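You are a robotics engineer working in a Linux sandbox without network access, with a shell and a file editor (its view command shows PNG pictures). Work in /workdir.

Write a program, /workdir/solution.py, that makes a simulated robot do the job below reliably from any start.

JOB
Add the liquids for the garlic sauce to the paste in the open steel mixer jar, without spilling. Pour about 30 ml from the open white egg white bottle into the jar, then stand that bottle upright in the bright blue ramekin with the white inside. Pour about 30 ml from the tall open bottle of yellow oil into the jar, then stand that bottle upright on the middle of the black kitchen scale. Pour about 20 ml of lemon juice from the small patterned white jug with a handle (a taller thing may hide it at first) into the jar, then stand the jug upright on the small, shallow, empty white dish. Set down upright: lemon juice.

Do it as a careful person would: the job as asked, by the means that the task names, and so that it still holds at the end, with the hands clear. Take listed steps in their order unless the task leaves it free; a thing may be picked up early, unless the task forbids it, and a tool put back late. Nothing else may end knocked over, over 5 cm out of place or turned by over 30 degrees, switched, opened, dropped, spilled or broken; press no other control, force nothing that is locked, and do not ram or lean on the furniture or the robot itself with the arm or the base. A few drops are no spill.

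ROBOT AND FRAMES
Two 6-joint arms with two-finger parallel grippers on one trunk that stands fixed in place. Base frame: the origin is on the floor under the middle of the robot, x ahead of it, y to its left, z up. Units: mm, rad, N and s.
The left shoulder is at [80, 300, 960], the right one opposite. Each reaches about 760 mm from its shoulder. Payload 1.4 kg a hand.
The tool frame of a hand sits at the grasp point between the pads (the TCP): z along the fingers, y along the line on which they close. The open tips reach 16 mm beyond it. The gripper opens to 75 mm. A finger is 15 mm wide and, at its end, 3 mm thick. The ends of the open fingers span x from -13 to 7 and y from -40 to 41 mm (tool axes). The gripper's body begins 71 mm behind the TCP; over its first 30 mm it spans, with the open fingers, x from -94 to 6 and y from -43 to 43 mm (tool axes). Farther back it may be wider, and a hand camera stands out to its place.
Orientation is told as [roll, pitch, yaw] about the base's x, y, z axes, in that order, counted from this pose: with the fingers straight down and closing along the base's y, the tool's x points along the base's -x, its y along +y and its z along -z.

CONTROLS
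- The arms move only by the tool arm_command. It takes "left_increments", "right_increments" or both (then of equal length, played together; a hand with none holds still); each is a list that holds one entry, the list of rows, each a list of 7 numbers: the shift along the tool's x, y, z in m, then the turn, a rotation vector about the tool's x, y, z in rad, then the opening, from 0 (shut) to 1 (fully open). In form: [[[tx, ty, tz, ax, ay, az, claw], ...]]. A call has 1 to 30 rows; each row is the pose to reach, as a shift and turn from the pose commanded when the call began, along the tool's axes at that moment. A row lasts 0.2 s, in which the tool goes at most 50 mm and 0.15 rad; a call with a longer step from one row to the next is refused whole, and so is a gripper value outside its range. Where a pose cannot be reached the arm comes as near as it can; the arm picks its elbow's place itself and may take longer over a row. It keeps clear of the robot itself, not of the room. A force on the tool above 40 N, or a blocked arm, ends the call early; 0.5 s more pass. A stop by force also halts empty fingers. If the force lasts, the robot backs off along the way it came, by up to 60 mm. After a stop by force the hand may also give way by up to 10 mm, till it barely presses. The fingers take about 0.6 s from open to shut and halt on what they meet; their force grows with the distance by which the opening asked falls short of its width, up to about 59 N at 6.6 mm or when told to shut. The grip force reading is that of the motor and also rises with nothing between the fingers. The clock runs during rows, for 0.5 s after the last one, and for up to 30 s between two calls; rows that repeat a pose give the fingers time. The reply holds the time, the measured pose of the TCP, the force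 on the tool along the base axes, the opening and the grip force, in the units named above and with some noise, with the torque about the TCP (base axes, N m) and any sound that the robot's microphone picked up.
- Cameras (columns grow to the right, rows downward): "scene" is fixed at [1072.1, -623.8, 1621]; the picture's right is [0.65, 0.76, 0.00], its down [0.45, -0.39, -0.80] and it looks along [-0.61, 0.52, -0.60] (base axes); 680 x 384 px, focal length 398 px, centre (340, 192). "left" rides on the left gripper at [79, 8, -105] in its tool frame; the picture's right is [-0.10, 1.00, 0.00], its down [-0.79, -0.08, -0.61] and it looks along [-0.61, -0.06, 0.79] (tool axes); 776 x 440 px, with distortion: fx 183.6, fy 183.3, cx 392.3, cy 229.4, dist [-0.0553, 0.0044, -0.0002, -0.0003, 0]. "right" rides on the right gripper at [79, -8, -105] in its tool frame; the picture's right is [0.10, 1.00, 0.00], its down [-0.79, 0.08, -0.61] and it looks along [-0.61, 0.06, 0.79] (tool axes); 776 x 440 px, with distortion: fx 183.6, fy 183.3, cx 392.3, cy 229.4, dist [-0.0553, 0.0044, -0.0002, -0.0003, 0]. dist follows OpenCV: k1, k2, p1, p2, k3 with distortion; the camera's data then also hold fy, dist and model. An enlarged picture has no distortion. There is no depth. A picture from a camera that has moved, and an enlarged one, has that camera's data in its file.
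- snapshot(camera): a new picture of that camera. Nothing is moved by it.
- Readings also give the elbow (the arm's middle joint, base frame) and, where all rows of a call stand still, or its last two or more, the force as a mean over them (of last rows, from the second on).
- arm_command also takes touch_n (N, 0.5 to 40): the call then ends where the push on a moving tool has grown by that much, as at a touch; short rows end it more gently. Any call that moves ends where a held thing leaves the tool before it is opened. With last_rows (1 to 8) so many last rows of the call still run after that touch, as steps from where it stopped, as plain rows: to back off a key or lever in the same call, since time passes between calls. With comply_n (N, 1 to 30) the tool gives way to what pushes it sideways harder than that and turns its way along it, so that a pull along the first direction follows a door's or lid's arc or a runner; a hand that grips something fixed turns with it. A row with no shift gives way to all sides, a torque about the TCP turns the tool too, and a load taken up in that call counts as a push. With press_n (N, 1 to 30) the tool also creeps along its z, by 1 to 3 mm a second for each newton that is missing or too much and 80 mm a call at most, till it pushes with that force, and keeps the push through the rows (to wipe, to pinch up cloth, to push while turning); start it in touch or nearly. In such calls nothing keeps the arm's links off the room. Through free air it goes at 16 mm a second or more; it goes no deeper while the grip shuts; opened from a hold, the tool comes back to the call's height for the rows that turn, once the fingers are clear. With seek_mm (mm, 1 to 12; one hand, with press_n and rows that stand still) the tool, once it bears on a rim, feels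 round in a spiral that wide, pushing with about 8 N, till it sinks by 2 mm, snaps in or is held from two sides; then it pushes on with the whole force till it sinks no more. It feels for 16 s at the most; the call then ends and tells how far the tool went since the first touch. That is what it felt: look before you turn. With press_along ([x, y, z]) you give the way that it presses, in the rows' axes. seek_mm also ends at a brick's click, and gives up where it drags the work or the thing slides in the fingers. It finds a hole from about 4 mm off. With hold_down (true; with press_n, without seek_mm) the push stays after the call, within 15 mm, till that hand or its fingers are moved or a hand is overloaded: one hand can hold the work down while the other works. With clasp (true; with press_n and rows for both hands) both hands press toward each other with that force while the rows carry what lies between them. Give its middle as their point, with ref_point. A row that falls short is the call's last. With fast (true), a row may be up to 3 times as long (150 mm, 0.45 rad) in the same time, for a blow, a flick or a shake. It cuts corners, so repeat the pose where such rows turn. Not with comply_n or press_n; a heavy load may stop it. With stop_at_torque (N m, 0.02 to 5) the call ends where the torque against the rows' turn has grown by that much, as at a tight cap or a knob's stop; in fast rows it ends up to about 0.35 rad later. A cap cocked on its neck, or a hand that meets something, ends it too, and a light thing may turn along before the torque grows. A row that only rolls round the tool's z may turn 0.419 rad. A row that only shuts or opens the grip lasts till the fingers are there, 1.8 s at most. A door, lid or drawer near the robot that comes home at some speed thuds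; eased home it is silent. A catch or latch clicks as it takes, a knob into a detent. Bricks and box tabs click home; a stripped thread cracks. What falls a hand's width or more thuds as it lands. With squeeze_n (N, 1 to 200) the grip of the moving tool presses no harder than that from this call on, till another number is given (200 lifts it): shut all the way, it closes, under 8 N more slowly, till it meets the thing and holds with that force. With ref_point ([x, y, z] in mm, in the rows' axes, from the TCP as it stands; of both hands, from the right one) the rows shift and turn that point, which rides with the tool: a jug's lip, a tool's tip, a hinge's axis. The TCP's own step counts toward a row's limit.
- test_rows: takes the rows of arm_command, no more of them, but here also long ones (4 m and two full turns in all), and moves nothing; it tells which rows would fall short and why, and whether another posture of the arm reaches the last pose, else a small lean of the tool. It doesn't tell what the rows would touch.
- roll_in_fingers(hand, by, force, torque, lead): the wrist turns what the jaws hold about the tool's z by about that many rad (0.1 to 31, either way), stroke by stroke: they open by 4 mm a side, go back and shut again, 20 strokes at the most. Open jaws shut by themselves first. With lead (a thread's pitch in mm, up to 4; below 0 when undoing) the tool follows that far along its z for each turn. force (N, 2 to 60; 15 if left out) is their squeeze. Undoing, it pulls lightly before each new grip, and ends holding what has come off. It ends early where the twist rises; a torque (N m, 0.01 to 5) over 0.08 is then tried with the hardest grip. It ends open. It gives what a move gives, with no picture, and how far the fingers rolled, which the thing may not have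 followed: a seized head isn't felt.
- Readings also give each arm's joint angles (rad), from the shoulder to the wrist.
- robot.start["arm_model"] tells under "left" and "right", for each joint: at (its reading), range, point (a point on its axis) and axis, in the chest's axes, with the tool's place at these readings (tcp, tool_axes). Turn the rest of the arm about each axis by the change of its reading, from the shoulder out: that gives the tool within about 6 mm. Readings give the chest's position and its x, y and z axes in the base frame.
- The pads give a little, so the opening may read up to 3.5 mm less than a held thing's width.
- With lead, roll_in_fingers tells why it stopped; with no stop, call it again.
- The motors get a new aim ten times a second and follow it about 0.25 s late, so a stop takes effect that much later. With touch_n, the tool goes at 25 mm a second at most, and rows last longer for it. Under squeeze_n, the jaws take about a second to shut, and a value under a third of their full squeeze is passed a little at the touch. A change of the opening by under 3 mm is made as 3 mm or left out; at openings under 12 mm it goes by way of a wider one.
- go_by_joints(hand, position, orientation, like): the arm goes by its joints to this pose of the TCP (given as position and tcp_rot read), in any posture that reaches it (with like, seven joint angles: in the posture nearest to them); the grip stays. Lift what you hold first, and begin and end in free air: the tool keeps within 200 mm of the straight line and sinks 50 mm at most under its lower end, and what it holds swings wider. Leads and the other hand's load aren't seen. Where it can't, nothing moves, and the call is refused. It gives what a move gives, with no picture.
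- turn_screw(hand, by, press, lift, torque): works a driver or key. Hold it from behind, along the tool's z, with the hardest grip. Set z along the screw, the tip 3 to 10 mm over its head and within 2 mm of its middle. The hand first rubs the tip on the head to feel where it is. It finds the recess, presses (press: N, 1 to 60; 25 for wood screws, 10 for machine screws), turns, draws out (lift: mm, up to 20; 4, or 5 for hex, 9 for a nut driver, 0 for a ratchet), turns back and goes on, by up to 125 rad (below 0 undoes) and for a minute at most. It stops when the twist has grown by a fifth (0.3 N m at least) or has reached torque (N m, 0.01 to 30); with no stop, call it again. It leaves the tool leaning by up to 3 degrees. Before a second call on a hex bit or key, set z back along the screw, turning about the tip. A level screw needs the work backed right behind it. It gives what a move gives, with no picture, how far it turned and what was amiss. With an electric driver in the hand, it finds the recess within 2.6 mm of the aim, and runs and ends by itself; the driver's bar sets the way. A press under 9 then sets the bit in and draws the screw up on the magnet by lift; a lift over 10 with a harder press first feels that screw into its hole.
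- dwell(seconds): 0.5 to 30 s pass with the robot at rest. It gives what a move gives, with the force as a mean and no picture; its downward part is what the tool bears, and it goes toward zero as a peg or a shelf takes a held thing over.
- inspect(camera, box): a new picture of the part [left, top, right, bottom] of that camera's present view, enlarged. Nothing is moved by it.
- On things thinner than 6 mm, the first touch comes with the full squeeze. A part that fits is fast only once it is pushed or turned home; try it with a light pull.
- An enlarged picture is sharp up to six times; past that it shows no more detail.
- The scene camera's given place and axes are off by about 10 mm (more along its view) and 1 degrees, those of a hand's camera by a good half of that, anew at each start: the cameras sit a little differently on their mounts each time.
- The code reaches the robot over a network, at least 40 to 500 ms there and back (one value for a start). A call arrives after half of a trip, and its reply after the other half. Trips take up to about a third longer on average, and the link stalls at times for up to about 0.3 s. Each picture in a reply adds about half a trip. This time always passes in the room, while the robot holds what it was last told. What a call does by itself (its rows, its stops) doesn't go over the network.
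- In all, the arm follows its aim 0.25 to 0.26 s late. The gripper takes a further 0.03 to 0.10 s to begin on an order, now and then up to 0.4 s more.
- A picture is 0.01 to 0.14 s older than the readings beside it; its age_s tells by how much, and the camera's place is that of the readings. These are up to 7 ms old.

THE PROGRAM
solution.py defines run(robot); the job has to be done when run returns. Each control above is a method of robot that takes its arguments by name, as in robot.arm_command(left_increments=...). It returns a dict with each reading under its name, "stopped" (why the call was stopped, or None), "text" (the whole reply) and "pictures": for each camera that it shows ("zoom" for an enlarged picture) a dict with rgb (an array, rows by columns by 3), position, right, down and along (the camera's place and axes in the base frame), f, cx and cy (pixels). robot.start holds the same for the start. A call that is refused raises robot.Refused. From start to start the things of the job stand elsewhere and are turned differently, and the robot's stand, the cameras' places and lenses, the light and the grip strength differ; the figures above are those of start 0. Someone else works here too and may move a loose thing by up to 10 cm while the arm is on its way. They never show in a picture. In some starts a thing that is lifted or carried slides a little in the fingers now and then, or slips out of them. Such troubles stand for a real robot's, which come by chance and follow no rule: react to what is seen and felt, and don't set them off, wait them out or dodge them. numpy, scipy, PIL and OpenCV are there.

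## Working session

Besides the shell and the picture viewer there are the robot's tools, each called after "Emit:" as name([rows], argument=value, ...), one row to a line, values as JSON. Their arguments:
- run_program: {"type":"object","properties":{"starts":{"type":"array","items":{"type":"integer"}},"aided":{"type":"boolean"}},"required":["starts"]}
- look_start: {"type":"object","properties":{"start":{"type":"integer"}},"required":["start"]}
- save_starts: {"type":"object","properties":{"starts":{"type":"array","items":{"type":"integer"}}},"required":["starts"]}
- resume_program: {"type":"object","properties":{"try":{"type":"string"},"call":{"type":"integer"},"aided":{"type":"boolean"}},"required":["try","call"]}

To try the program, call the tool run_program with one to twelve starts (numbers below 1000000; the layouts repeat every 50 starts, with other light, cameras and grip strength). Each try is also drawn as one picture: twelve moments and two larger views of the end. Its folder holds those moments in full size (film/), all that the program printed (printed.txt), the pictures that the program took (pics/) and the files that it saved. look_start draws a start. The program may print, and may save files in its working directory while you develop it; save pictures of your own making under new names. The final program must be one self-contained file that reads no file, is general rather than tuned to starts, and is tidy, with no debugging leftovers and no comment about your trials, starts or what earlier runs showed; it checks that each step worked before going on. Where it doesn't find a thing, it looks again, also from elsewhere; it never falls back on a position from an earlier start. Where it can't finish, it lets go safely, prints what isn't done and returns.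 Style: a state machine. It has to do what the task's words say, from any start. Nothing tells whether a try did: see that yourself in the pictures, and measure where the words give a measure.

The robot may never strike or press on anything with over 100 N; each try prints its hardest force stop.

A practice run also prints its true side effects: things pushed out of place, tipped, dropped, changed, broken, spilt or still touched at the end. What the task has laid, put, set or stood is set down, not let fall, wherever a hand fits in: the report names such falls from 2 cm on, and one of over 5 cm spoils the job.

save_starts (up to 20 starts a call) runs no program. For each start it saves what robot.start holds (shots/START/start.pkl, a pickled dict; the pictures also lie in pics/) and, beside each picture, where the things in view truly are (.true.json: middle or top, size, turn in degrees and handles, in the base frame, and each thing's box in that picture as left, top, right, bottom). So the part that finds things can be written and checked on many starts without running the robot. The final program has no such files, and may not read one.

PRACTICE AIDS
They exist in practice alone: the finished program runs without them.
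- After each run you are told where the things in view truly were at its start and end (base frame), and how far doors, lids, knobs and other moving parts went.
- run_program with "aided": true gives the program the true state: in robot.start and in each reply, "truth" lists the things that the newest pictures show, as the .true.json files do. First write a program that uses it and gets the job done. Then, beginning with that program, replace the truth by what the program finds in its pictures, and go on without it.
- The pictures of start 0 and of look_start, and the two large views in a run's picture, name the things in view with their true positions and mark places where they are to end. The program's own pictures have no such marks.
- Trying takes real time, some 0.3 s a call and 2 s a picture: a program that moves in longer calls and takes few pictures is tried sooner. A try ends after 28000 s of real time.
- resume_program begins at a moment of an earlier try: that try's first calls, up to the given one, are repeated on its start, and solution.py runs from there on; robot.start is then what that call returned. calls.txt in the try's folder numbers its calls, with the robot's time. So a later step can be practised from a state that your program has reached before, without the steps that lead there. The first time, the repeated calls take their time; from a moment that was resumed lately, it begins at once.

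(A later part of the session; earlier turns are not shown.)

```bash
cd /workdir && cat src/30_vision.py src/35_search.py
```

```text
# ---------------------------------------------------------------- pictures

def remap(image, uv):
    flat = uv.reshape(len(uv), -1, 2).astype(np.float32)
    values = cv2.remap(image, flat, None, cv2.INTER_LINEAR, borderMode=cv2.BORDER_REPLICATE)
    return values.reshape(uv.shape[:-1] + image.shape[2:])


def blurred(image, sigma):
    return cv2.GaussianBlur(image, (0, 0), sigma)


class View:
    """A picture with the pose of its camera, as told and as corrected, and each arm's joint angles and opening."""

    def __init__(self, picture, camera, postures):
        self.camera, self.postures, self.rgb = camera, postures, np.asarray(picture['rgb'])
        self.level = self.fingers = None
        self.focal = np.array([picture['f'], picture.get('fy') or picture['f']], float)
        self.centre = np.array([picture['cx'], picture['cy']], float)
        self.dist = picture.get('dist')
        axes = np.array([picture['right'], picture['down'], picture['along']]).T
        self.pose = self.told = pose(turn(turn_of(axes)), picture['position'])
        self.size = np.array(self.rgb.shape[1::-1])
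        red, green, blue = np.moveaxis(np.log(self.rgb.astype(np.float32) + 24), -1, 0)
        self.tones = np.dstack([(red + green + blue) / 3, red - green, (red + green) / 2 - blue])
        self.kept = {}
        self.screen([])

    @property
    def eye(self):
        return self.pose[:3, 3]

    def distortion(self, x, y):
        k1, k2, p1, p2, k3 = self.dist
        r2 = x * x + y * y
        gain = r2 * (k1 + r2 * (k2 + r2 * k3))
        return np.stack([x * gain + 2 * p1 * x * y + p2 * (r2 + 2 * x * x),
                         y * gain + 2 * p2 * x * y + p1 * (r2 + 2 * y * y)], -1)

    def pixels_of_local(self, local):
        xy = np.clip(local[..., :2] / np.maximum(local[..., 2:], 1.0), -6, 6)
        if self.dist is not None:
            xy = xy + self.distortion(xy[..., 0], xy[..., 1])
        return self.centre + self.focal * xy

    def pixels(self, points):
        return self.pixels_of_local((points - self.eye) @ self.pose[:3, :3])

    def rays(self, uv):
        """Unit rays through pixels, in the camera's axes."""
        xy = seen = (uv - self.centre) / self.focal
        for _ in range(0 if self.dist is None else 20):
            xy = seen - self.distortion(xy[..., 0], xy[..., 1])
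        return unit(np.concatenate([xy, np.ones_like(xy[..., :1])], -1))

    def pixels_per_mm(self, point):
        across = np.linalg.svd((point - self.eye)[None])[2][1:]
        return max(0.1, np.linalg.norm(self.pixels(point + across) - self.pixels(point), axis=1).mean())

    def screen(self, bodies):
        """Note how far the view is free, given the convex bodies that stand in it."""
        self.depth = np.full(self.rgb.shape[:2], np.inf, np.float32)
        bodies = [(points - self.eye) @ self.pose[:3, :3] for points in bodies]
        for distance, local in sorted(((np.linalg.norm(b.mean(0)), b) for b in bodies), key=lambda pair: -pair[0]):
            ahead = local[local[:, 2] > 0.3 * np.linalg.norm(local, axis=1)]
            if len(ahead) > 2:
                cv2.fillConvexPoly(self.depth, cv2.convexHull(self.pixels_of_local(ahead).astype(np.int32)), float(distance))

    def cell_of(self, uv):
        column, row = np.moveaxis(np.clip(uv + 0.5, 0, self.size - 1).astype(int), -1, 0)
        return row, column

    def shows(self, points, uv=None):
        uv = self.pixels(points) if uv is None else uv
        inside = ((uv > 2) & (uv < self.size - 3)).all(-1)
        return inside & (self.depth[self.cell_of(uv)] > np.linalg.norm(points - self.eye, axis=-1))

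    def sample(self, uv, sigma):
        """The tones at these pixels, smoothed."""
        flat, margin = uv.reshape(-1, 2), 3 * sigma + 2
        low = np.clip(flat.min(0) - margin, 0, self.size - 2).astype(int)
        high = np.clip(flat.max(0) + margin, low + 2, self.size).astype(int)
        return remap(blurred(self.tones[low[1]:high[1], low[0]:high[0]], sigma), uv - low)

    def edge_map(self, tolerance, stride):
        """How clearly an edge of each of eight directions passes each pixel, over what clutter would give, in percent."""
        soft = blurred(self.tones, max(0.7, tolerance / 3)) * np.float32([1, 1.3, 1.3])
        gx, gy = (cv2.Sobel(soft, -1, dx, 1 - dx, scale=0.125) for dx in (1, 0))
        xx, yy, xy = (np.einsum('ijk,ijk->ij', a, b) for a, b in ((gx, gx), (gy, gy), (gx, gy)))
        size, angle = np.sqrt(np.hypot(xx - yy, 2 * xy)), np.arctan2(2 * xy, xx - yy) / 2
        grid = np.dstack(np.meshgrid(*(np.arange(n, dtype=np.float32) for n in self.size)))
        step = np.dstack([np.cos(angle), np.sin(angle)])
        crest = (size >= remap(size, grid + step)) & (size > remap(size, grid - step))
        strength = crest * size ** 2 / (size ** 2 + np.float32(0.014) ** 2)
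        layers = []
        for k in range(8):
            layer = strength * np.exp(5 * (np.cos(2 * angle - np.float32(k * math.pi / 4)) - 1))
            near = np.minimum(blurred(layer, tolerance) * (2.5 * tolerance), 1)
            layers.append((near - 0.7 * cv2.blur(near, (int(9 * tolerance),) * 2))[::stride, ::stride])
        return (100 * np.dstack(layers) - 8).astype(np.int8)

    def edge_support(self, points, normals, tolerance):
        grade = int(np.clip(round(math.log(tolerance / 1.3, 1.7)), 0, 3))
        stride = max(grade, 1)
        if grade not in self.kept:
            self.kept[grade] = self.edge_map(1.3 * 1.7 ** grade, stride)
        uv, layer = self.pixels(points), np.round(azimuth(normals) * 8 / math.pi).astype(int) % 8
        row, column = self.cell_of(uv + (stride - 1) / 2)
        return self.kept[grade][row // stride, column // stride, layer] * self.shows(points, uv) / 100

    def normals(self, points, directions, inwards):
        """The pixels of edge points and the unit normals there, pointing to the cue's side."""
        uv = self.pixels(points)
        tangent = self.pixels(points + 0.5 * directions) - uv
        normal = unit(np.stack([-tangent[..., 1], tangent[..., 0]], -1))
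        flip = ((self.pixels(points + 0.5 * inwards) - uv) * normal).sum(-1, keepdims=True) < 0
        return uv, np.where(flip, -normal, normal)


def level_with_room(view, reach):
    """The camera's true axes, as the room's straight lines tell them, and their information matrix."""
    grey = (np.sqrt(cv2.cvtColor(view.rgb, cv2.COLOR_RGB2GRAY) / 255.0) * 255).astype(np.uint8)
    found = cv2.createLineSegmentDetector(cv2.LSD_REFINE_STD, 0.8, 0.6, 1.0).detect(grey)[0]
    lines = np.zeros((0, 2, 2)) if found is None else found.reshape(-1, 2, 2).astype(float)
    lines = lines[(np.linalg.norm(lines[:, 0] - lines[:, 1], axis=1) > 12) & np.isinf(view.depth[view.cell_of(lines.mean(1))])]
    length = np.linalg.norm(lines[:, 0] - lines[:, 1], axis=1)
    ends = view.rays(lines) @ view.pose[:3, :3].T
    planes = unit(np.cross(ends[:, 0], ends[:, 1]))
    noise = (0.004 + 0.35 / length)[:, None] * np.sqrt(np.maximum(1 - unit(ends.sum(1)) ** 2, 0.02))
    steps = np.arange(-reach, reach + 1e-6, 1.1 * DEG)
    trials = turn(np.stack(np.meshgrid(steps, steps, steps), -1).reshape(-1, 3)).astype(np.float32)
    misfit = (planes.astype(np.float32) @ trials.transpose(0, 2, 1)) ** 2 / (noise ** 2 + 0.008 ** 2).astype(np.float32)
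    R = trials[np.argmax(np.exp(-0.5 * misfit.min(2)) @ length)].astype(float)
    for k in range(12):
        turned, spread = planes @ R.T, np.hypot(noise, 0.008 * 0.6 ** k)
        axis = np.abs(turned / spread).argmin(1)
        spread = spread[np.arange(len(axis)), axis]
        error = turned[np.arange(len(axis)), axis] / spread
        slope = np.cross(turned, np.eye(3)[axis]) / spread[:, None]
        weighted = slope.T * np.exp(-0.5 * (error / 1.5) ** 2)
        information = weighted @ slope + np.eye(3) / 0.1 ** 2
        R = turn(-np.linalg.solve(information, weighted @ error)) @ R
    return turn(turn_of(R)) @ view.pose[:3, :3], information


# ---------------------------------------------------------------- fitting shapes to pictures

WINDOW = 9


def edge_peaks(view, uv, normals, cues, widths, spacing):
    """Strength and place (in steps of spacing) of the edges met along each normal."""
    margin = 4
    steps = np.arange(-WINDOW - margin - 1, WINDOW + margin + 2)
    tangents = normals[:, ::-1] * [1, -1]
    grid = (uv[:, None, None] + spacing * (steps[:, None, None] * normals[:, None, None]
                                           + np.array([-1.5, 0, 1.5])[:, None] * tangents[:, None, None]))
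    samples = view.sample(grid, max(0.6, 0.5 * spacing))
    profile, middle = samples.mean(2), np.arange(margin, len(steps) - margin)
    change = profile[:, middle + 1] - profile[:, middle - 1]
    edge = np.where(cues.any(1)[:, None], (change * cues[:, None]).sum(2), np.linalg.norm(change, axis=2))
    gap = np.clip(np.round(widths / spacing + 1), 2, margin).astype(int)[:, None]
    tone, rows = (profile * cues[:, None]).sum(2), np.arange(len(uv))[:, None]
    before, after = tone[:, middle] - tone[rows, middle - gap], tone[:, middle] - tone[rows, middle + gap]
    line = np.where(np.minimum(before, after) > -0.3 * np.maximum(before, after), (before + after) / 2, 0)
    response = np.maximum(np.where(widths[:, None] > 0, line, edge), 0)
    lengthwise = np.linalg.norm(samples[:, middle, 2] - samples[:, middle, 0], axis=2)
    strength = response ** 2 / (response ** 2 + 1.5 * lengthwise ** 2 + 0.03 ** 2)
    strength *= 0.7 + 0.3 * response / np.maximum(response.max(1, keepdims=True), 1e-6)
    low, mid, high = response[:, :-2], response[:, 1:-1], response[:, 2:]
    place = np.arange(-WINDOW, WINDOW + 1) + np.clip((high - low) / np.maximum(4 * mid - 2 * low - 2 * high, 1e-6), -0.5, 0.5)
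    return strength[:, 1:-1] * ((mid >= low) & (mid > high)), place


def weight_of(information, slack):
    """The matrix that scales an error to standard deviations, allowing for some slack besides."""
    slack = np.asarray(slack, float)
    size, axes = np.linalg.eigh(information * np.outer(slack, slack))
    size = np.maximum(size, 0)
    return np.sqrt(size / (1 + size))[:, None] * axes.T / slack


class Match:
    """A shape fitted to one view: its pose, how well its edges agree, the share in sight, and its information."""

    def __init__(self, view, found, score=0.0, seen=0.0, information=np.zeros((6, 6))):
        self.view, self.score, self.seen = view, score, seen
        self.local = inv(view.pose) @ found
        self.weight = weight_of(information, [1.5, 1.5, 1.5, 0.5 * DEG, 0.5 * DEG, 2 * DEG])

    @property
    def pose(self):
        return self.view.pose @ self.local


def best_shift(strength, slopes, prior):
    """The step, over a grid of the three best told directions, that lays most edges on peaks."""
    whiten = np.linalg.cholesky(np.linalg.inv(prior))
    _, size, axes = np.linalg.svd(slopes @ whiten, full_matrices=False)
    size = size[:3] / math.sqrt(len(slopes))
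    counts = np.minimum(np.round(2.5 * size / 0.7), [9, 9, 4])
    grid = np.stack(np.meshgrid(*[np.arange(-n, n + 1) * 0.7 / s for n, s in zip(counts, size)]), -1).reshape(-1, 3)
    trials = grid @ axes[:3] @ whiten.T
    wide = np.pad(strength, ((0, 0), (2, 2)))
    wide = np.maximum(wide, 0.75 * np.maximum(np.roll(wide, 1, 1), np.roll(wide, -1, 1)))
    index = np.clip(np.round(trials @ slopes.T).astype(int) + WINDOW + 2, 0, wide.shape[1] - 1)
    return trials[np.argmax(wide[np.arange(len(slopes)), index].mean(1) - 0.008 * (grid ** 2).sum(1))]


def fit(view, shape, start, spread, reach=10.0, turned_part=True):
    """Fit a shape's edges to a view. spread: how far each of the six freedoms may be off; reach: mm to search."""
    prior = np.diag(1 / np.maximum(spread, 1e-4) ** 2)
    scale = view.pixels_per_mm(apply(start, [0, 0, shape.height / 2]))
    finest = max(1.0, 0.55 * scale)
    T = start
    for level, spacing in enumerate(np.geomspace(max(finest, reach * scale / (WINDOW - 2)), finest, 3)):
        rows = shape.edges(apply(inv(T), view.eye), max(2.5, 3.0 / scale), turned_part=turned_part)
        points = apply(T, rows[:, :3])
        uv, normals = view.normals(points, rows[:, 3:6] @ T[:3, :3].T, rows[:, 6:9] @ T[:3, :3].T)
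        keep = view.shows(points, uv)
        if keep.sum() < 12:
            return Match(view, start)
        rows, points, uv, normals = rows[keep], points[keep], uv[keep], normals[keep]
        strength, place = edge_peaks(view, uv, normals, rows[:, 9:12], rows[:, 12] * scale, spacing)
        slopes = np.stack([((view.pixels(points + 0.1 * axis) - uv) * normals).sum(1) for axis in (X, Y, Z)], 1) * 10 / spacing
        slopes = np.c_[slopes, np.cross(points - T[:3, 3], slopes)]
        step = best_shift(strength, slopes, prior) if level == 0 else np.zeros(6)
        noise = max(2.0, math.sqrt(len(rows) / 25))
        for sigma in 1.8, 1.4, 1.1, 0.9, 0.9:
            error = place - (slopes @ step)[:, None]
            weights = strength * np.exp(-0.5 * (error / sigma) ** 2)
            pick = np.arange(len(rows)), weights.argmax(1)
            weighted = slopes.T * weights[pick] / (0.4 * noise) ** 2
            information = weighted @ slopes
            step = step + np.linalg.solve(information + prior, weighted @ error[pick] - prior @ (difference(T, start) + step))
        T = nudged(T, step)
    return Match(view, T, weights[pick].mean(), keep.mean(), information)


# ---------------------------------------------------------------- searching the counter

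# Tones against the counter's own: their mean, their spread, and how much finding them speaks for a thing.
COLOURS = {'white': ((-0.2, 0, 0), (0.45, 0.07, 0.12), 0.0), 'black': ((-1.25, 0.02, 0), (0.45, 0.08, 0.13), 0.7),
           'yellow': ((-0.5, 0.09, 0.42), (0.4, 0.09, 0.2), 0.7), 'blue': ((-0.95, -0.17, -0.42), (0.4, 0.13, 0.17), 0.7)}
CELL = 6.0
WORKTOP = np.stack(np.meshgrid(np.arange(270, 840, CELL), np.arange(-560, 560, CELL), [COUNTER], indexing='ij'), -1)[:, :, 0]
# How far a shape may be moved to fit a view: shifts in mm, turns in rad.
ROUGHLY = np.array([9, 9, 6, 0.4 * DEG, 0.4 * DEG, 0])
CLOSELY = np.array([4, 4, 2.5, 0.3 * DEG, 0.3 * DEG, 0])
NEARBY = np.array([6, 6, 2.5, 0.4 * DEG, 0.4 * DEG, 0])
IN_FINGERS = np.array([5, 5, 5, 3 * DEG, 3 * DEG, 0])
TURNING = np.array([0, 0, 0, 0, 0, 5 * DEG])


def counter_tone(view):
    if 'counter' not in view.kept:
        points = WORKTOP[::3, ::3].reshape(-1, 3)
        tones = view.sample(view.pixels(points), 1.0)[view.shows(points)]
        view.kept['counter'] = np.median(tones[tones[:, 0] >= np.median(tones[:, 0])], 0) if len(tones) else np.array([5.4, 0, 0])
    return view.kept['counter']


def colour_support(view, shape, places):
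    """Whether a view has the thing's colours where it would show them, standing at each of these places."""
    total = np.zeros(len(places))
    for colour, radius, z in shape.paint:
        points = places + polar(radius, azimuth(view.eye - places), z)
        uv, (mean, spread, worth) = view.pixels(points), COLOURS[colour]
        misfit = ((view.sample(uv, 1.4) - counter_tone(view) - mean) / spread) ** 2
        total += np.minimum(2 * np.exp(-0.25 * misfit.sum(1)) - 1.2, worth) * view.shows(points, uv)
    return total / len(shape.paint)


def prospect(view, shape, places, yaw):
    """How well a view's edges agree with the thing standing at each of these places."""
    score, R = np.zeros(len(places)), rot(Z, yaw)
    tiles = np.floor(places[:, :2] / 130) @ [100, 1]
    in_sight = view.shows(places + Z * shape.height / 4) | view.shows(places + Z * shape.height)
    for tile in np.unique(tiles[in_sight]):
        inside = (tiles == tile) & in_sight
        middle = places[inside].mean(0)
        rows = shape.edges((view.eye - middle) @ R, (shape.span + shape.height / 3) / 6, turned_part=not shape.round)
        points = rows[:, :3] @ R.T
        normals = view.normals(middle + points, rows[:, 3:6] @ R.T, rows[:, 6:9] @ R.T)[1]
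        tolerance = (3.0 if shape.round else 5.0) * view.pixels_per_mm(middle)
        score[inside] = view.edge_support(places[inside, None] + points, normals, tolerance).mean(1)
    return score


def turn_support(view, shape, T, angles):
    """How well a view agrees with the thing's handle, spout or display at each of these turns."""
    blocks = []
    for k, turned in enumerate(T @ pose(rot(Z, angles))):
        rows = shape.edges(apply(inv(turned), view.eye), 4.0, round_part=False)
        vectors = (rows[:, :9].reshape(-1, 3, 3) @ turned[:3, :3].T).reshape(-1, 9)
        blocks.append(np.c_[vectors, rows[:, 9:], np.full(len(rows), k)])
    rows = np.vstack(blocks)
    rows[:, :3] += T[:3, 3]
    rows = rows[view.shows(rows[:, :3])]
    if not len(rows):
        return np.zeros(len(angles))
    scale = view.pixels_per_mm(T[:3, 3])
    uv, normals = view.normals(rows[:, :3], rows[:, 3:6], rows[:, 6:9])
    strength, place = edge_peaks(view, uv, normals, rows[:, 9:12], rows[:, 12] * scale, max(1.0, 1.3 * scale))
    support = (strength * np.exp(-0.5 * (place / 1.3) ** 2)).max(1)
    return np.bincount(rows[:, 13].astype(int), support - 0.3, len(angles))


def likely_poses(views, shape, allowed, blur, count):
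    """The best poses for a thing, each as a list with the pose within blur cells that each view likes best."""
    window = np.ones((2 * blur + 1,) * 2, np.uint8)
    colours = np.full((len(views),) + allowed.shape, -1, np.float32)
    colours[:, allowed] = [0.25 * colour_support(view, shape, WORKTOP[allowed]) for view in views]
    yaws = np.arange(1 if shape.round else 18) * 10 * DEG
    if not shape.round:
        allowed = allowed & (colours.sum(0) >= np.sort(colours.sum(0), None)[-1500])
    maps = np.repeat(colours[None], len(yaws), 0)
    maps[:, :, allowed] += [[prospect(view, shape, WORKTOP[allowed], yaw) for view in views] for yaw in yaws]
    total = np.array([sum(cv2.dilate(layer, window) + 0.3 * layer for layer in layers) for layers in maps])
    total[:, ~allowed] = -np.inf
    for _ in range(count):
        k, i, j = np.unravel_index(np.argmax(total), total.shape)
        near = np.s_[max(i - blur, 0):i + blur + 1, max(j - blur, 0):j + blur + 1]
        cells = WORKTOP[near].reshape(-1, 3)
        cost = 0.004 * np.linalg.norm(cells - WORKTOP[i, j], axis=1)
        yield [pose(rot(Z, yaws[k]), cells[np.argmax(layer[near].ravel() - cost)]) for layer in maps[k]]
        total[:, np.linalg.norm(WORKTOP - WORKTOP[i, j], axis=2) < shape.span] = -np.inf
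```

```bash
cd /workdir && cat src/40_world.py src/50_rig.py
```

```text
# ---------------------------------------------------------------- calibration and what stands where

# An arm's errors: six joint offsets, a shift, and its camera's shift and turn on the mount.
ARM_SPREAD = np.r_[np.array([0.7, 0.5, 1.0, 2.5, 2.2, 3.5]) * DEG, [15] * 3, [5] * 3, [0.7 * DEG] * 3]
SCENE_SPREAD = np.r_[[12] * 3, [1.2 * DEG] * 3]


def joint_angles(readings, hand):
    return np.delete(readings[hand + '_joint angles'], 2)


class Calibration:
    """What the readings miss: the errors of each arm and of the scene camera."""

    def __init__(self, start):
        self.errors = {'left': np.zeros(15), 'right': np.zeros(15), 'scene': np.zeros(6)}
        self.home = {hand: joint_angles(start, hand) for hand in SIDE}
        self.mount = {hand: inv(forward(hand, self.home[hand])) @ View(start['pictures'][hand], hand, {}).told for hand in SIDE}

    def chain(self, hand, q):
        T, links = chain(hand, q + self.errors[hand][:6])
        return shift(self.errors[hand][6:9]) @ T, links + self.errors[hand][6:9]

    def tool(self, hand, q):
        return self.chain(hand, q)[0]

    def joints(self, hand, T):
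        """The readings at which the tool truly is at T, and the angle that they leave to the nearest limit."""
        q, spare = inverse(hand, shift(-self.errors[hand][6:9]) @ T)
        q = q - self.errors[hand][:6]
        return q, np.minimum(spare, np.minimum(inverse(hand, forward(hand, q))[1], room_in_range(q)))

    def camera_in_hand(self, hand):
        return nudged(self.mount[hand], self.errors[hand][9:])

    def camera(self, view):
        if view.camera == 'scene':
            return nudged(view.told, self.errors['scene'])
        return self.tool(view.camera, view.postures[view.camera][0]) @ self.camera_in_hand(view.camera)

    def arm_parts(self, hand, q, opening):
        T, links = self.chain(hand, q)
        return [apply(T, part) for part in hand_parts(hand, opening)] + link_parts(links)

    def robot_parts(self, view):
        return [part for hand, posture in view.postures.items() for part in self.arm_parts(hand, *posture)]

    def take_bearings(self, view):
        """Measure how a wide view lies to the room's lines, and where it has its own fingers."""
        view.pose = self.camera(view)
        if view.camera != 'scene':
            q, opening = view.postures[view.camera]
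            match = fit(view, finger_outline(opening), self.tool(view.camera, q), np.r_[6, 6, 6, [DEG] * 3], 14)
            view.fingers = match.local[:3, 3] if match.score > 0.55 else None
        view.screen(self.robot_parts(view))
        axes, information = level_with_room(view, (4 if view.camera == 'scene' else 11) * DEG)
        view.level = axes, weight_of(information, [0.2 * DEG] * 3)

    def adjust(self, views, things):
        """Solve for all errors and the things' places at once."""
        def misfit(x):
            self.errors = dict(left=x[:15], right=x[15:30], scene=x[30:36])
            for view in views:
                view.pose = self.camera(view)
            rows = [x[:36] / np.r_[ARM_SPREAD, ARM_SPREAD, SCENE_SPREAD]]
            rows += [(self.tool(hand, q) - forward(hand, q))[:3, 3] / 5 for hand, q in self.home.items()]
            measured = [view.level[1] @ turn_of(view.pose[:3, :3] @ view.level[0].T) for view in views if view.level]
            measured += [(inv(self.camera_in_hand(view.camera))[:3, 3] - view.fingers) / 0.8
                         for view in views if view.fingers is not None]
            for thing, place in zip(things, x[36:].reshape(-1, 3)):
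                measured += list(thing.misfit(place))
            return np.concatenate(rows + [damped(row) for row in measured])

        start = np.concatenate([*self.errors.values(), *(thing.place for thing in things)])
        scale = np.r_[ARM_SPREAD, ARM_SPREAD, SCENE_SPREAD, [10, 10, 0.1] * len(things)]
        x = least_squares(misfit, start, x_scale=scale, ftol=1e-3, max_nfev=20).x
        misfit(x)
        for thing, place in zip(things, x[36:].reshape(-1, 3)):
            thing.pose = standing(place)


def damped(error):
    """An error in standard deviations, scaled so that a gross one weighs little."""
    size = (error ** 2).sum(-1, keepdims=True) / 16 + 1e-9
    return error * np.sqrt(np.log1p(size) / size)


def standing(place):
    return pose(rot(Z, place[2]), [place[0], place[1], COUNTER])


class Thing:
    def __init__(self, name):
        self.name, self.shape = name, SHAPES[name]
        self.pose, self.matches = None, []

    @property
    def place(self):
        return np.r_[self.pose[:2, 3], azimuth(self.pose[:3, 0])]

    def parts(self):
        return [apply(self.pose, part) for part in self.shape.parts]

    def misfit(self, place):
        errors = difference(np.array([match.pose for match in self.matches]), standing(place))
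        return np.einsum('nij,nj->ni', [match.weight for match in self.matches], errors)

    def settle(self, matches):
        """Stand the thing where these matches have it."""
        self.matches = matches
        self.pose = max(matches, key=lambda match: match.score * match.seen).pose
        self.pose = standing(least_squares(lambda place: damped(self.misfit(place)).ravel(), self.place, x_scale=[10, 10, 0.1]).x)


def evidence(shape, matches):
    return sum((match.score - 0.28) * match.seen + 0.2 * min(colour_support(match.view, shape, match.pose[None, :3, 3])[0], 0)
               for match in matches)


class World:
    """The things found so far, and the means to find them."""

    def __init__(self, start):
        self.calibration = Calibration(start)
        self.things = {name: Thing(name) for name in SHAPES}

    def others(self, *but):
        return [thing for thing in self.things.values() if thing.pose is not None and thing not in but]

    def screen(self, views, thing):
        parts = [part for other in self.others(thing) for part in other.parts()]
        for view in views:
            view.screen(parts + self.calibration.robot_parts(view))

    def candidates(self, thing, views, allowed, blur):
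        spread = (ROUGHLY if blur > 1 else CLOSELY) + (0 if thing.shape.round else TURNING)
        for starts in likely_poses(views, thing.shape, allowed, blur, 5):
            matches = [fit(view, thing.shape, start, spread, turned_part=not thing.shape.round) for view, start in zip(views, starts)]
            yield [match for match in matches if match.seen > 0.25]

    def find(self, thing, views, blur=1, near=None):
        """Search the counter, or the part of it near a place, for a thing."""
        self.screen(views, thing)
        allowed = np.ones(WORKTOP.shape[:2], bool) if near is None else np.linalg.norm(WORKTOP - near, axis=2) < 135
        for other in self.others(thing):
            allowed &= np.linalg.norm(WORKTOP[..., :2] - other.pose[:2, 3], axis=2) > 0.7 * (other.shape.span + thing.shape.span)
        matches = max(self.candidates(thing, views, allowed, blur), key=lambda matches: evidence(thing.shape, matches))
        self.note('find', thing.name, evidence(thing.shape, matches), [match.score for match in matches])
        if evidence(thing.shape, matches) < (0.55 if near is None else 0.2) or max(match.score for match in matches) < 0.42:
            return False
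        thing.settle([match for match in matches if match.score > 0.33])
        return True

    def note(self, *words):
        pass

    def spot(self, thing, view, spread=NEARBY, reach=10):
        """Fit a thing in one view, close to where it is thought to be."""
        self.screen([view], thing)
        return fit(view, thing.shape, thing.pose, spread + thing.shape.turnable * TURNING, reach)

    def refine(self, thing, views):
        """Fit a found thing anew, with its turn."""
        self.screen(views, thing)
        start, shape = thing.pose, thing.shape
        if shape.turnable:
            angles = np.arange(0, 360, 6 if shape.round else 180) * DEG
            centres = {match.view: match.pose[:3, 3] for match in thing.matches}
            support = sum(turn_support(view, shape, pose(start[:3, :3], centres.get(view, start[:3, 3])), angles) for view in views)
            start = start @ pose(rot(Z, angles[np.argmax(support)]))
        matches = [fit(view, shape, start, CLOSELY + shape.turnable * TURNING, 7) for view in views]
        matches = [match for match in matches if match.seen > 0.25 and match.score > 0.33]
        if matches:
            thing.settle(matches)


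# ---------------------------------------------------------------- moving the arms and taking pictures

ROW_TIME = 0.2
JOINT_FRICTION = np.array([0.24, 0.28, 0.4, 0.42, 0.39, 0.3]) * DEG
JOINT_STIFFNESS = np.array([45, 45, 110, 10, 10, 11]) * 1000.0
BRISK, STEADY, SLOW = (200.0, 0.62), (140.0, 0.5), (50.0, 0.25)


class Stopped(Exception):
    """A move did not run to its end."""


def densely(poses):
    """A path through these poses in small steps."""
    legs = [between(A, B, 2 + int(np.abs(difference(B, A) * [1, 1, 1, 200, 200, 200]).max() / 15))
            for A, B in zip(poses, poses[1:])]
    return np.concatenate([legs[0][:1]] + [leg[1:] for leg in legs])


def timed(path, pace):
    """The poses along a path, one for each row, easing in and out."""
    steps = difference(path[1:], path[:-1])
    durations = np.maximum(*(np.linalg.norm(part, axis=1) / speed for part, speed in zip(np.hsplit(steps, 2), pace))) + 1e-6
    ends = np.cumsum(durations)
    count = math.ceil(ends[-1] / ROW_TIME)
    count += min(count - 1, 2)
    rates = np.minimum(np.minimum(np.arange(1, count + 1), np.arange(count, 0, -1)), 3)
    times = np.cumsum(rates) / rates.sum() * ends[-1]
    k = np.minimum(np.searchsorted(ends, times), len(steps) - 1)
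    return nudged(path[k], steps[k] * (1 + (times - ends[k]) / durations[k])[:, None])


class Arm:
    """One arm: its readings, what it holds, and what its soft joints need on top of a wanted posture."""

    def __init__(self, hand, calibration, readings):
        self.hand, self.calibration = hand, calibration
        self.read(readings)
        self.command, self.opening = forward(hand, self.q), FULL_OPENING
        self.last_way, self.bias = np.zeros(6), np.zeros(6)
        self.held, self.in_hand, self.weight = None, np.eye(4), 0.0

    def read(self, readings):
        self.q, self.width = joint_angles(readings, self.hand), readings[self.hand + '_gripper_width']

    @property
    def tool(self):
        return self.calibration.tool(self.hand, self.q)

    def joints(self, T):
        return self.calibration.joints(self.hand, T)

    def parts(self):
        return self.calibration.arm_parts(self.hand, self.q, self.width)

    def sag(self, q):
        """How far each joint gives under one newton at the middle of the held thing."""
        middle = apply(self.in_hand, [0, 0, 0.38 * self.held.shape.height]) if self.held else np.zeros(3)
        height = apply(forward(self.hand, q[..., None, :] + 1e-3 * np.r_[np.zeros((1, 6)), np.eye(6)]), middle)[..., 2]
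        return (height[..., 1:] - height[..., :1]) / 1e-3 / JOINT_STIFFNESS

    def commands(self, poses, weight):
        """The poses to command so that the tool goes through the given ones, its load changing to weight at the start."""
        q = self.joints(densely([self.tool, *poses]))[0]
        ways = [self.last_way]
        for step in np.diff(q, axis=0):
            ways.append(np.clip(ways[-1] + step / (0.1 * DEG), -1, 1))
        self.last_way, self.weight = ways[-1], weight
        wanted = forward(self.hand, q + JOINT_FRICTION * ways + weight * self.sag(q) + self.bias)
        return np.concatenate([self.command[None], wanted])

    def learn(self):
        """Put down what the joints lack of their command to the load first, and the rest to a bias."""
        lack = inverse(self.hand, self.command)[0] - self.q - JOINT_FRICTION * self.last_way
        sag = self.sag(self.q)
        if self.weight > 0:
            self.weight = max(0.1, lack @ sag / (sag @ sag))
        self.bias = lack - self.weight * sag


class Rig:
    """The robot: moves, grips and pictures."""

    def __init__(self, robot):
        self.robot, self.time = robot, robot.start['t']
        self.world = World(robot.start)
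        self.arms = {hand: Arm(hand, self.world.calibration, robot.start) for hand in SIDE}

    def other(self, arm):
        return next(other for other in self.arms.values() if other is not arm)

    def play(self, rows):
        """Command a list of poses for each of one or both arms."""
        length = max(map(len, rows.values()))
        for first in range(0, length, 30):
            call = {}
            for arm, poses in rows.items():
                poses = poses[np.minimum(np.arange(first, min(first + 30, length)), len(poses) - 1)]
                steps = inv(arm.command) @ poses
                claw = np.full(len(poses), arm.opening / FULL_OPENING)
                call[arm.hand + '_increments'] = [np.c_[steps[:, :3, 3] / 1000, turn_of(steps[:, :3, :3]), claw].tolist()]
                arm.command = poses[-1]
            self.take(self.robot.arm_command(**call), rows)

    def take(self, reply, moved):
        self.time = reply['t']
        for arm in self.arms.values():
            arm.read(reply)
            if arm.held:
                arm.held.pose = arm.tool @ arm.in_hand
        short = [arm for arm in self.arms.values() if arm.hand + ' hand out of reach' in reply['text']]
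        for arm in short:
            arm.command = forward(arm.hand, arm.q + arm.weight * arm.sag(arm.q))
        if reply['stopped']:
            for arm in moved:
                arm.command = forward(arm.hand, arm.q)
            raise Stopped(reply['stopped'])

    def move(self, arm, poses, pace=STEADY, weight=None):
        self.move_all({arm: poses}, pace, weight)

    def move_all(self, paths, pace=BRISK, weight=None):
        self.play({arm: timed(arm.commands(poses, arm.weight if weight is None else weight), pace) for arm, poses in paths.items()})
        for arm in paths:
            arm.learn()

    def settle(self, arm, T, within=2.0):
        for _ in range(3):
            if np.linalg.norm(difference(arm.tool, T) * [1, 1, 1, 120, 120, 120]) < within:
                break
            self.move(arm, [T], SLOW)

    def grip(self, arm, opening):
        arm.opening = opening
        self.play({arm: np.array([arm.command] * 4)})

    def view(self, picture, camera):
        view = View(picture, camera, {hand: (arm.q, arm.width) for hand, arm in self.arms.items()})
        view.pose = self.world.calibration.camera(view)
        return view

    def picture(self, camera):
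        return self.view(self.robot.snapshot(camera=camera)['pictures'][camera], camera)

    def enlarged(self, wide, pixels):
        """A new, enlarged picture of the part of a wide view that has these pixels."""
        low = np.clip(pixels.min(0), 0, wide.size - 20)
        high = np.clip(pixels.max(0), low + 19, wide.size - 1)
        reply = self.robot.inspect(camera=wide.camera, box=[*map(float, low), *map(float, high)])
        return self.view(reply['pictures']['zoom'], wide.camera)
```

```bash
cd /workdir && cat src/60_plan.py src/80_job.py
```

```text
# ---------------------------------------------------------------- planning

AMPLE = 35.0


class Vessel:
    """How a vessel is gripped and poured, and where it ends."""

    def __init__(self, label, goal, grip_height, dips, lip, tilts, weight):
        self.label, self.goal, self.grip_height, self.dips = label, goal, grip_height, np.array(dips) * DEG
        self.lip, self.weight = lip, weight
        self.dry_tilt, self.steepest = np.array(tilts) * DEG


VESSELS = {
    'egg': Vessel('egg white bottle', 'ramekin', 70, (25, 31, 20, 38, 46), (13.0, 138.0), (48, 98), 1.5),
    'oil': Vessel('oil bottle', 'scale', 92, (18, 25, 11, 33, 41), (12.0, 218.0), (55, 98), 2.5),
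    'jug': Vessel('lemon juice jug', 'dish', 61, (27, 33, 23, 40, 48), (23.0, 80.0), (32, 92), 1.6),
}
# Where a vessel's foot rests on each of the goals, in the goal's frame.
SEATS = {'ramekin': (0, 0, 6), 'scale': (15, 0, 18), 'dish': (0, 0, 6)}


def raised(T, height):
    return shift(0, 0, height) @ T


def drawn_back(T, distance):
    return T @ shift(0, 0, -distance)


def inward(arm, T):
    return unit((arm_base(arm.hand) - T[:3, 3]) * [1, 1, 0])


def lift_off(arm, T):
    return [raised(T, 10), shift(35 * Z + 10 * inward(arm, T)) @ T]


class Space:
    """Tells how much room an arm has, with a given thing in its hand, among the things and the other arm."""

    def __init__(self, rig, arm, but=(), held=None, in_hand=None, opening=FULL_OPENING, also=()):
        self.arm, self.held, self.in_hand = arm, held, in_hand
        stands = [arm_base(hand) + circle(55, z) for hand in SIDE for z in range(-100, 51, 15)]
        parts = [part for thing in rig.world.others(held, *but) for part in thing.parts()]
        self.obstacles = cKDTree(np.vstack([*stands, *parts, *rig.other(arm).parts(), *also]))
        self.hand = np.vstack(hand_parts(arm.hand, opening))
        self.load = apply(in_hand, np.vstack(held.shape.parts)[::2]) if held else np.zeros((0, 3))

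    def distance(self, points):
        return self.obstacles.query(points, distance_upper_bound=AMPLE + 45)[0].min(-1)

    def room(self, poses):
        """The least gap at each pose, up to AMPLE; below 0 where the arm can't take the pose."""
        q, spare = self.arm.joints(poses)
        if spare.min() < 0:
            return np.minimum(spare * 100 - 1, -1)
        links = self.arm.calibration.chain(self.arm.hand, q)[1]
        forearm = np.linspace(links[:, 1], links[:, 2], 8, axis=1)
        hand = apply(poses, self.hand)
        gaps = [self.distance(np.concatenate([hand, apply(poses, self.load)], 1)), hand[..., 2].min(1) - COUNTER + 5,
                self.distance(np.concatenate([forearm, links[:, 3:]], 1)) - 38, 16 + spare * 200]
        return np.minimum(np.min(gaps, 0), AMPLE)

    def room_along(self, poses):
        return self.room(densely(poses)).min()

    def route(self, start, goal):
        """The poses to go through: straight if there is room, else rising and drawing in on the way."""
        def aside(T, rise, draw):
            return shift(Z * max(0, rise - T[2, 3]) + draw * inward(self.arm, T)) @ T

        ends = self.room(np.array([start, goal]))
        options = []
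        for rise in 0, *np.arange(min(start[2, 3], goal[2, 3]) + 50, 1330, 50):
            for draw_start, draw_goal in (0, 0), (90, 0), (0, 90), (90, 90):
                options.append([start, aside(start, rise, 0), aside(start, rise, draw_start),
                                aside(goal, rise, draw_goal), aside(goal, rise, 0), goal])
                options.append([start, aside(start, rise, draw_start), aside(goal, rise, draw_goal), goal])
        options.sort(key=lambda poses: np.linalg.norm(np.diff(np.array(poses)[:, :3, 3], axis=0), axis=1).sum())
        best = -np.inf, None
        for poses in options:
            path = densely(poses)
            apart = [np.linalg.norm(path[:, :3, 3] - T[:3, 3], axis=1) for T in (start, goal)]
            wanted = np.minimum(np.minimum(*(room - 3 + 0.08 * far for room, far in zip(ends, apart))), 25)
            room = self.room(path)
            if (room >= wanted).all() and room.min() > 0:
                return poses[1:]
            best = max(best, (room.min() + 0.1 * (room - wanted).min(), poses), key=lambda pair: pair[0])
        return best[1][1:] if best[0] > 9 else None


class Pour:
    """One way to tip a held vessel over the jar: toward a bearing, over the place of its rim that lies at spin."""

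    def __init__(self, space, jar, bearing, spin, nearer, higher):
        self.space, self.jar, self.vessel = space, jar, VESSELS[space.held.name]
        self.bearing, self.spin, self.nearer, self.higher = bearing, spin, nearer, higher
        self.lip = polar(self.vessel.lip[0], spin, self.vessel.lip[1])

    def tools(self, tilts):
        """The tool's poses at these tilts: the lip comes over the jar before anything can run, as low as clears its rim."""
        space, rim = self.space, self.jar.pose[:3, 3] + Z * self.jar.shape.height
        short = self.nearer + 130 * np.maximum(1 - tilts / self.vessel.dry_tilt, 0)
        lip = rim - polar(14.0, self.bearing) + short[:, None] * inward(space.arm, self.jar.pose)
        axes = rot(Z, self.bearing) @ rot(Y, tilts) @ rot(Z, -self.spin)
        T = pose(axes, lip - axes @ self.lip) @ inv(space.in_hand)
        points = apply(T, np.vstack([space.hand, space.load])) - rim
        beyond = np.clip(np.hypot(points[..., 0], points[..., 1]) - self.jar.shape.radius - 30, 0, 50)
        T[:, 2, 3] += (20 + self.higher - points[..., 2] - beyond).max(1)
        return T

    def parts(self, tilt):
        """Points on the arm and the vessel at this tilt."""
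        arm, T = self.space.arm, self.tools(np.array([tilt]))[0]
        vessel = [apply(T @ self.space.in_hand, part) for part in self.space.held.shape.parts]
        return arm.calibration.arm_parts(arm.hand, arm.joints(T)[0], 60) + vessel

    def lip_at(self, T):
        return apply(T @ self.space.in_hand, self.lip)


def looking_from(arm, eye, target):
    """The tool's pose at which its camera is at eye and has the target in the clear, under the fingers."""
    sight = unit(target - eye)
    axes = heading(azimuth(sight), math.asin(-sight[2]) + 3 * DEG)
    return pose(axes, eye - axes @ arm.calibration.mount[arm.hand][:3, 3])


def watching_pose(rig, arm, pour):
    """Where the free hand sees most of the stream without being in the way."""
    tilts = np.linspace(0, pour.vessel.steepest, 5)
    space = Space(rig, arm, also=[part for tilt in tilts for part in pour.parts(tilt)])
    stream = pour.lip_at(pour.tools(tilts[3:4])[0]) - np.arange(12, 130, 8)[:, None] * Z
    in_the_way = cKDTree(np.vstack(pour.parts(tilts[3]) + [part for thing in rig.world.others(pour.space.held) for part in thing.parts()]))
    homeward = azimuth(arm_base(arm.hand) - stream[0])
    best = -np.inf, None
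    for swing, rise, distance in itertools.product(np.arange(-30, 31, 10) * DEG, np.array([18, 26, 34]) * DEG, (300, 360, 420)):
        eye = stream[5] + distance * polar(math.cos(rise), homeward + swing, math.sin(rise))
        T = looking_from(arm, eye, stream[5])
        sight_lines = stream[:, None] + unit(eye - stream)[:, None] * np.arange(8, 260, 6)[:, None]
        seen = (in_the_way.query(sight_lines, distance_upper_bound=9)[0].min(1) > 8).mean()
        best = max(best, (space.room(T[None])[0] + 30 * seen - 0.02 * distance - 4 * abs(swing), T), key=lambda pair: pair[0])
    return best[1]


def handle_bearing(thing):
    return azimuth(-thing.pose[:3, 0])


def best_pour(space, jar):
    """The best way to pour and its merit."""
    vessel, hand = VESSELS[space.held.name], space.arm.hand
    tilts = np.r_[0, vessel.dry_tilt / 2, np.linspace(vessel.dry_tilt, vessel.steepest, 5)]
    ahead = azimuth(inv(space.in_hand)[:3, 2])
    outward = azimuth(jar.pose[:3, 3] - arm_base(hand))
    options = []
    for side, aside, swing, nearer, higher in itertools.product(
            (1, -1), np.array([90, 75, 60, 105]) * DEG, np.arange(-45, 46, 15) * DEG, (0, 15, 30), (0, 25)):
        spin = ahead + side * aside
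        if not space.held.shape.tubes or abs(wrap(spin - math.pi)) > 55 * DEG:
            cost = 5 * abs(swing) + 4 * abs(aside - 80 * DEG) + 2 * (side * SIDE[hand] > 0) + 0.005 * nearer ** 2 + 0.2 * higher
            options.append((cost, Pour(space, jar, outward + side * (math.pi / 2 + swing), spin, nearer, higher)))
    best = -np.inf, None
    for cost, pour in sorted(options, key=lambda option: option[0]):
        if 20 - cost > best[0]:
            best = max(best, (min(space.room(pour.tools(tilts)).min(), 20) - cost, pour), key=lambda pair: pair[0])
    return best


def seat_of(goal):
    return apply(goal.pose, SEATS[goal.name])


def best_placing(rig, arm, thing, in_hand, goal):
    """The best pose of the vessel on its goal and its merit."""
    carrying = Space(rig, arm, (goal,), thing, in_hand, 60)
    leaving = Space(rig, arm, (thing, goal))
    seat = seat_of(goal)
    outward = azimuth(seat - arm_base(arm.hand))
    best = -np.inf, None
    for swing in sorted(np.arange(-80, 81, 10) * DEG, key=abs):
        if AMPLE - 8 * abs(swing) > best[0]:
            stand = pose(rot(Z, outward + swing - azimuth(inv(in_hand)[:3, 2])), seat)
            T = stand @ inv(in_hand)
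            room = min(carrying.room_along([raised(T, 80), T]), leaving.room_along([T, drawn_back(T, 65)]))
            best = max(best, (room - 8 * abs(swing), stand), key=lambda pair: pair[0])
    return best


def pushed_handle(thing, bearing):
    """The jug's pose once open fingers have come in along a bearing, and the cost of their meeting its handle."""
    off = wrap(handle_bearing(thing) - bearing)
    if not thing.shape.tubes or abs(off) < 52 * DEG or abs(off) > 160 * DEG:
        return thing.pose, 0.0
    push = abs(off) - 52 * DEG
    return thing.pose @ pose(rot(Z, -np.sign(off) * push)), 4 + 9 * push if abs(off) < 125 * DEG else 60.0


def grasps(rig, arm, thing):
    """The best grip for the whole errand with a vessel, as (merit, bearing, dip)."""
    vessel, things = VESSELS[thing.name], rig.world.things
    space = Space(rig, arm, (thing,))
    outward = azimuth(thing.pose[:3, 3] - arm_base(arm.hand))
    options = []
    for rank, dip in enumerate(vessel.dips):
        for swing in np.arange(-70, 71, 7) * DEG:
            T = grip_pose(thing, outward + swing, dip)
            gripped, cost = pushed_handle(thing, outward + swing)
            room = min(space.room_along([drawn_back(T, 85), T, *lift_off(arm, T)]), 28)
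            options.append((room, cost + 6 * abs(swing) + 1.0 * rank, outward + swing, dip, inv(T) @ gripped))
    best = -np.inf, 0.0, 0.0
    for room, cost, bearing, dip, in_hand in sorted(options, key=lambda option: option[1] - option[0])[:12]:
        if room - cost > best[0]:
            pouring = best_pour(Space(rig, arm, (), thing, in_hand, 60), things['jar'])[0]
            placing = best_placing(rig, arm, thing, in_hand, things[vessel.goal])[0]
            best = max(best, (min(room, pouring + 12, placing + 4) - cost, bearing, dip))
    return best


def grip_pose(thing, bearing, dip):
    return pose(heading(bearing, dip), thing.pose[:3, 3] + Z * VESSELS[thing.name].grip_height)


# ---------------------------------------------------------------- the job

# Where the left hand looks from (the right one mirrors it): place, bearing, dip and roll.
RISEN = (320, 310, 1090), 0, 68, 0
LOOKOUTS = [((350, 350, 1180), -12, 52, 0), ((400, 250, 1200), -15, 15, 85), ((420, 130, 1230), 8, 40, 0)]
SEARCH_ORDER = ('jar', 'oil', 'egg', 'ramekin', 'scale', 'dish', 'jug')


class Failed(Exception):
    """The job can't go on."""


def lookout(hand, place, bearing, dip, roll):
    side = SIDE[hand]
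    return pose(heading(side * bearing * DEG, dip * DEG, side * roll * DEG), np.multiply(place, [1, side, 1]))


def surroundings(middle, radius, height):
    return middle + np.vstack([circle(radius, z, radius) for z in (0, height)])


class Job:
    """A state machine: each state is a method that returns the next one."""

    def __init__(self, robot):
        self.rig = Rig(robot)
        self.world, self.things = self.rig.world, self.rig.world.things
        self.to_pour, self.to_place = list(VESSELS), list(VESSELS)
        self.arm = self.thing = self.vessel = None
        self.first_view = self.rig.view(robot.start['pictures']['scene'], 'scene')
        self.note = self.world.note

    def run(self):
        state = self.survey
        while state:
            self.note('STATE', state.__name__, self.rig.time)
            state = state()

    # ------------------------------------------------------------ looking

    def hand_views(self, arm):
        wide = self.rig.picture(arm.hand)
        self.world.calibration.take_bearings(wide)
        worktop = WORKTOP[12:-12:6, ::6].reshape(-1, 3)
        ahead = worktop[np.abs(worktop[:, 1] - 130 * SIDE[arm.hand]) < 190]
        middle = np.median(wide.pixels(ahead[wide.shows(ahead)]), 0)
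        middle = np.clip(middle, [190, 108], wide.size - [191, 109])
        return [wide, self.rig.enlarged(wide, middle + [[-190, -108], [190, 108]])]

    def scene_view(self, middle, radius):
        self.first_view.pose = self.world.calibration.camera(self.first_view)
        return self.rig.enlarged(self.first_view, self.first_view.pixels(surroundings(middle, radius, 150)))

    def survey(self):
        arms, calibration = self.rig.arms.values(), self.world.calibration
        self.rig.move_all({arm: [raised(arm.tool, max(0, 990 - arm.tool[2, 3])), lookout(arm.hand, *RISEN)] for arm in arms})
        calibration.take_bearings(self.first_view)
        views = [self.first_view]
        for k, place in enumerate(LOOKOUTS):
            self.rig.move_all({arm: [lookout(arm.hand, *place)] for arm in arms})
            views += [view for arm in arms for view in self.hand_views(arm)]
            if k == 0:
                views += [self.scene_view(np.array([560, y, COUNTER]), 170) for y in (230, 0, -230)]
        self.rig.move_all({arm: [lookout(arm.hand, *LOOKOUTS[0])] for arm in arms})
        calibration.adjust(views, [])
        for name in SEARCH_ORDER:
            if self.world.find(self.things[name], views, blur=2 if len(self.world.others()) < 3 else 1):
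                calibration.adjust(views, self.world.others())
        for thing in self.world.others():
            self.world.refine(thing, views)
        calibration.adjust(views, self.world.others())
        self.first_view.kept.clear()
        return self.choose

    def sight(self, thing, view=None):
        """Take a standing thing's place from the working hand's camera; False if it is not there."""
        match = self.world.spot(thing, view or self.rig.picture(self.arm.hand))
        self.note('sight', thing.name, match.score, match.seen, difference(match.pose, thing.pose) / [1, 1, 1, DEG, DEG, DEG])
        if match.score < 0.4:
            return False
        thing.pose = pose(rot(Z, azimuth(match.pose[:3, 0])), match.pose[:3, 3])
        return True

    def sight_held(self, view):
        """Take the held vessel's pose in the fingers from that hand's camera."""
        match = self.world.spot(self.thing, view, IN_FINGERS, 14)
        self.note('held', match.score, match.seen, difference(match.pose, self.thing.pose) / [1, 1, 1, DEG, DEG, DEG], self.arm.weight, self.arm.width)
        if match.score < 0.4:
            return False
        self.thing.pose, self.arm.in_hand = match.pose, inv(self.arm.tool) @ match.pose
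        return True

    # ------------------------------------------------------------ moving

    def space(self, *but):
        arm = self.arm
        return Space(self.rig, arm, but, arm.held, arm.in_hand, arm.width)

    def travel(self, arm, goal, space=None):
        route = (space or Space(self.rig, arm, (), arm.held, arm.in_hand, arm.width)).route(arm.tool, goal)
        if route is None:
            raise Failed('no free way for the %s hand' % arm.hand)
        self.rig.move(arm, route, STEADY if arm.held else BRISK)

    # ------------------------------------------------------------ states

    def choose(self):
        if not self.to_place:
            return self.withdraw
        self.thing, self.vessel = self.things[self.to_place[0]], VESSELS[self.to_place[0]]
        middle = self.thing.pose[:3, 3] + self.things[self.vessel.goal].pose[:3, 3]
        self.arm = self.rig.arms['left' if middle[1] > 0 else 'right']
        return self.approach

    def approach(self):
        merit, *self.grip = grasps(self.rig, self.arm, self.thing)
        self.note('grip', merit, np.array(self.grip) / DEG)
        self.travel(self.arm, drawn_back(grip_pose(self.thing, *self.grip), 85))
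        if not self.sight(self.thing):
            raise Failed('not there')
        return self.reach_in

    def reach_in(self):
        rig, arm, thing = self.rig, self.arm, self.thing
        T = grip_pose(thing, *self.grip)
        rig.settle(arm, drawn_back(T, 60), 3)
        rig.move(arm, [T], SLOW)
        thing.pose = pushed_handle(thing, self.grip[0])[0]
        if not self.sight(thing):
            raise Failed('not there')
        rig.settle(arm, grip_pose(thing, *self.grip))
        return self.close

    def close(self):
        rig, arm, thing = self.rig, self.arm, self.thing
        rig.grip(arm, 0)
        arm.held, arm.in_hand = thing, inv(arm.tool) @ thing.pose
        arm.in_hand[1, 3] = 0
        rig.move(arm, lift_off(arm, arm.tool), SLOW, self.vessel.weight)
        self.sight_held(rig.picture(arm.hand))
        return self.carry_to_jar if thing.name in self.to_pour else self.carry_to_goal

    def carry_to_jar(self):
        rig, arm, watcher = self.rig, self.arm, self.rig.other(self.arm)
        merit, self.way = best_pour(self.space(), self.things['jar'])
        self.note('pour', merit, self.way.bearing / DEG, self.way.nearer, self.way.higher)
        self.travel(watcher, watching_pose(rig, watcher, self.way))
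        self.travel(arm, self.way.tools(np.zeros(1))[0])
        view = rig.picture(arm.hand)
        self.sight_held(view)
        self.sight(self.things['jar'], view)
        return self.pour

    def pour(self):
        return self.carry_to_goal

    def carry_to_goal(self):
        rig, arm, thing, goal = self.rig, self.arm, self.thing, self.things[self.vessel.goal]
        merit, stand = best_placing(rig, arm, thing, arm.in_hand, goal)
        self.travel(arm, raised(stand, goal.shape.height + 14) @ inv(arm.in_hand))
        view = rig.picture(arm.hand)
        self.sight_held(view)
        if not self.sight(goal, view):
            raise Failed('goal not there')
        self.stand = pose(stand[:3, :3], seat_of(goal))
        return self.set_down

    def set_down(self):
        rig, arm, goal = self.rig, self.arm, self.things[self.vessel.goal]
        T = self.stand @ inv(arm.in_hand)
        rig.settle(arm, raised(T, goal.shape.height + 4))
        rig.move(arm, [raised(T, 6)], SLOW)
        rig.settle(arm, raised(T, 6))
        self.note('over', difference(arm.tool, T) / [1, 1, 1, DEG, DEG, DEG])
        rig.move(arm, [T], SLOW)
        self.note('at', difference(arm.tool, T) / [1, 1, 1, DEG, DEG, DEG])
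        arm.bias *= 0
        rig.move(arm, [raised(T, -3)], SLOW, 0.0)
        self.note('down', difference(arm.tool, T) / [1, 1, 1, DEG, DEG, DEG], arm.bias / DEG)
        return self.release

    def release(self):
        rig, arm = self.rig, self.arm
        arm.held, arm.bias = None, np.zeros(6)
        rig.grip(arm, FULL_OPENING)
        self.thing.pose = self.stand
        rig.move(arm, [drawn_back(arm.tool, 70)], STEADY)
        self.sight(self.thing)
        self.to_place.remove(self.thing.name)
        return self.choose

    def withdraw(self):
        for arm in self.rig.arms.values():
            self.travel(arm, lookout(arm.hand, *LOOKOUTS[0]))


def run(robot):
    Job(robot).run()
```

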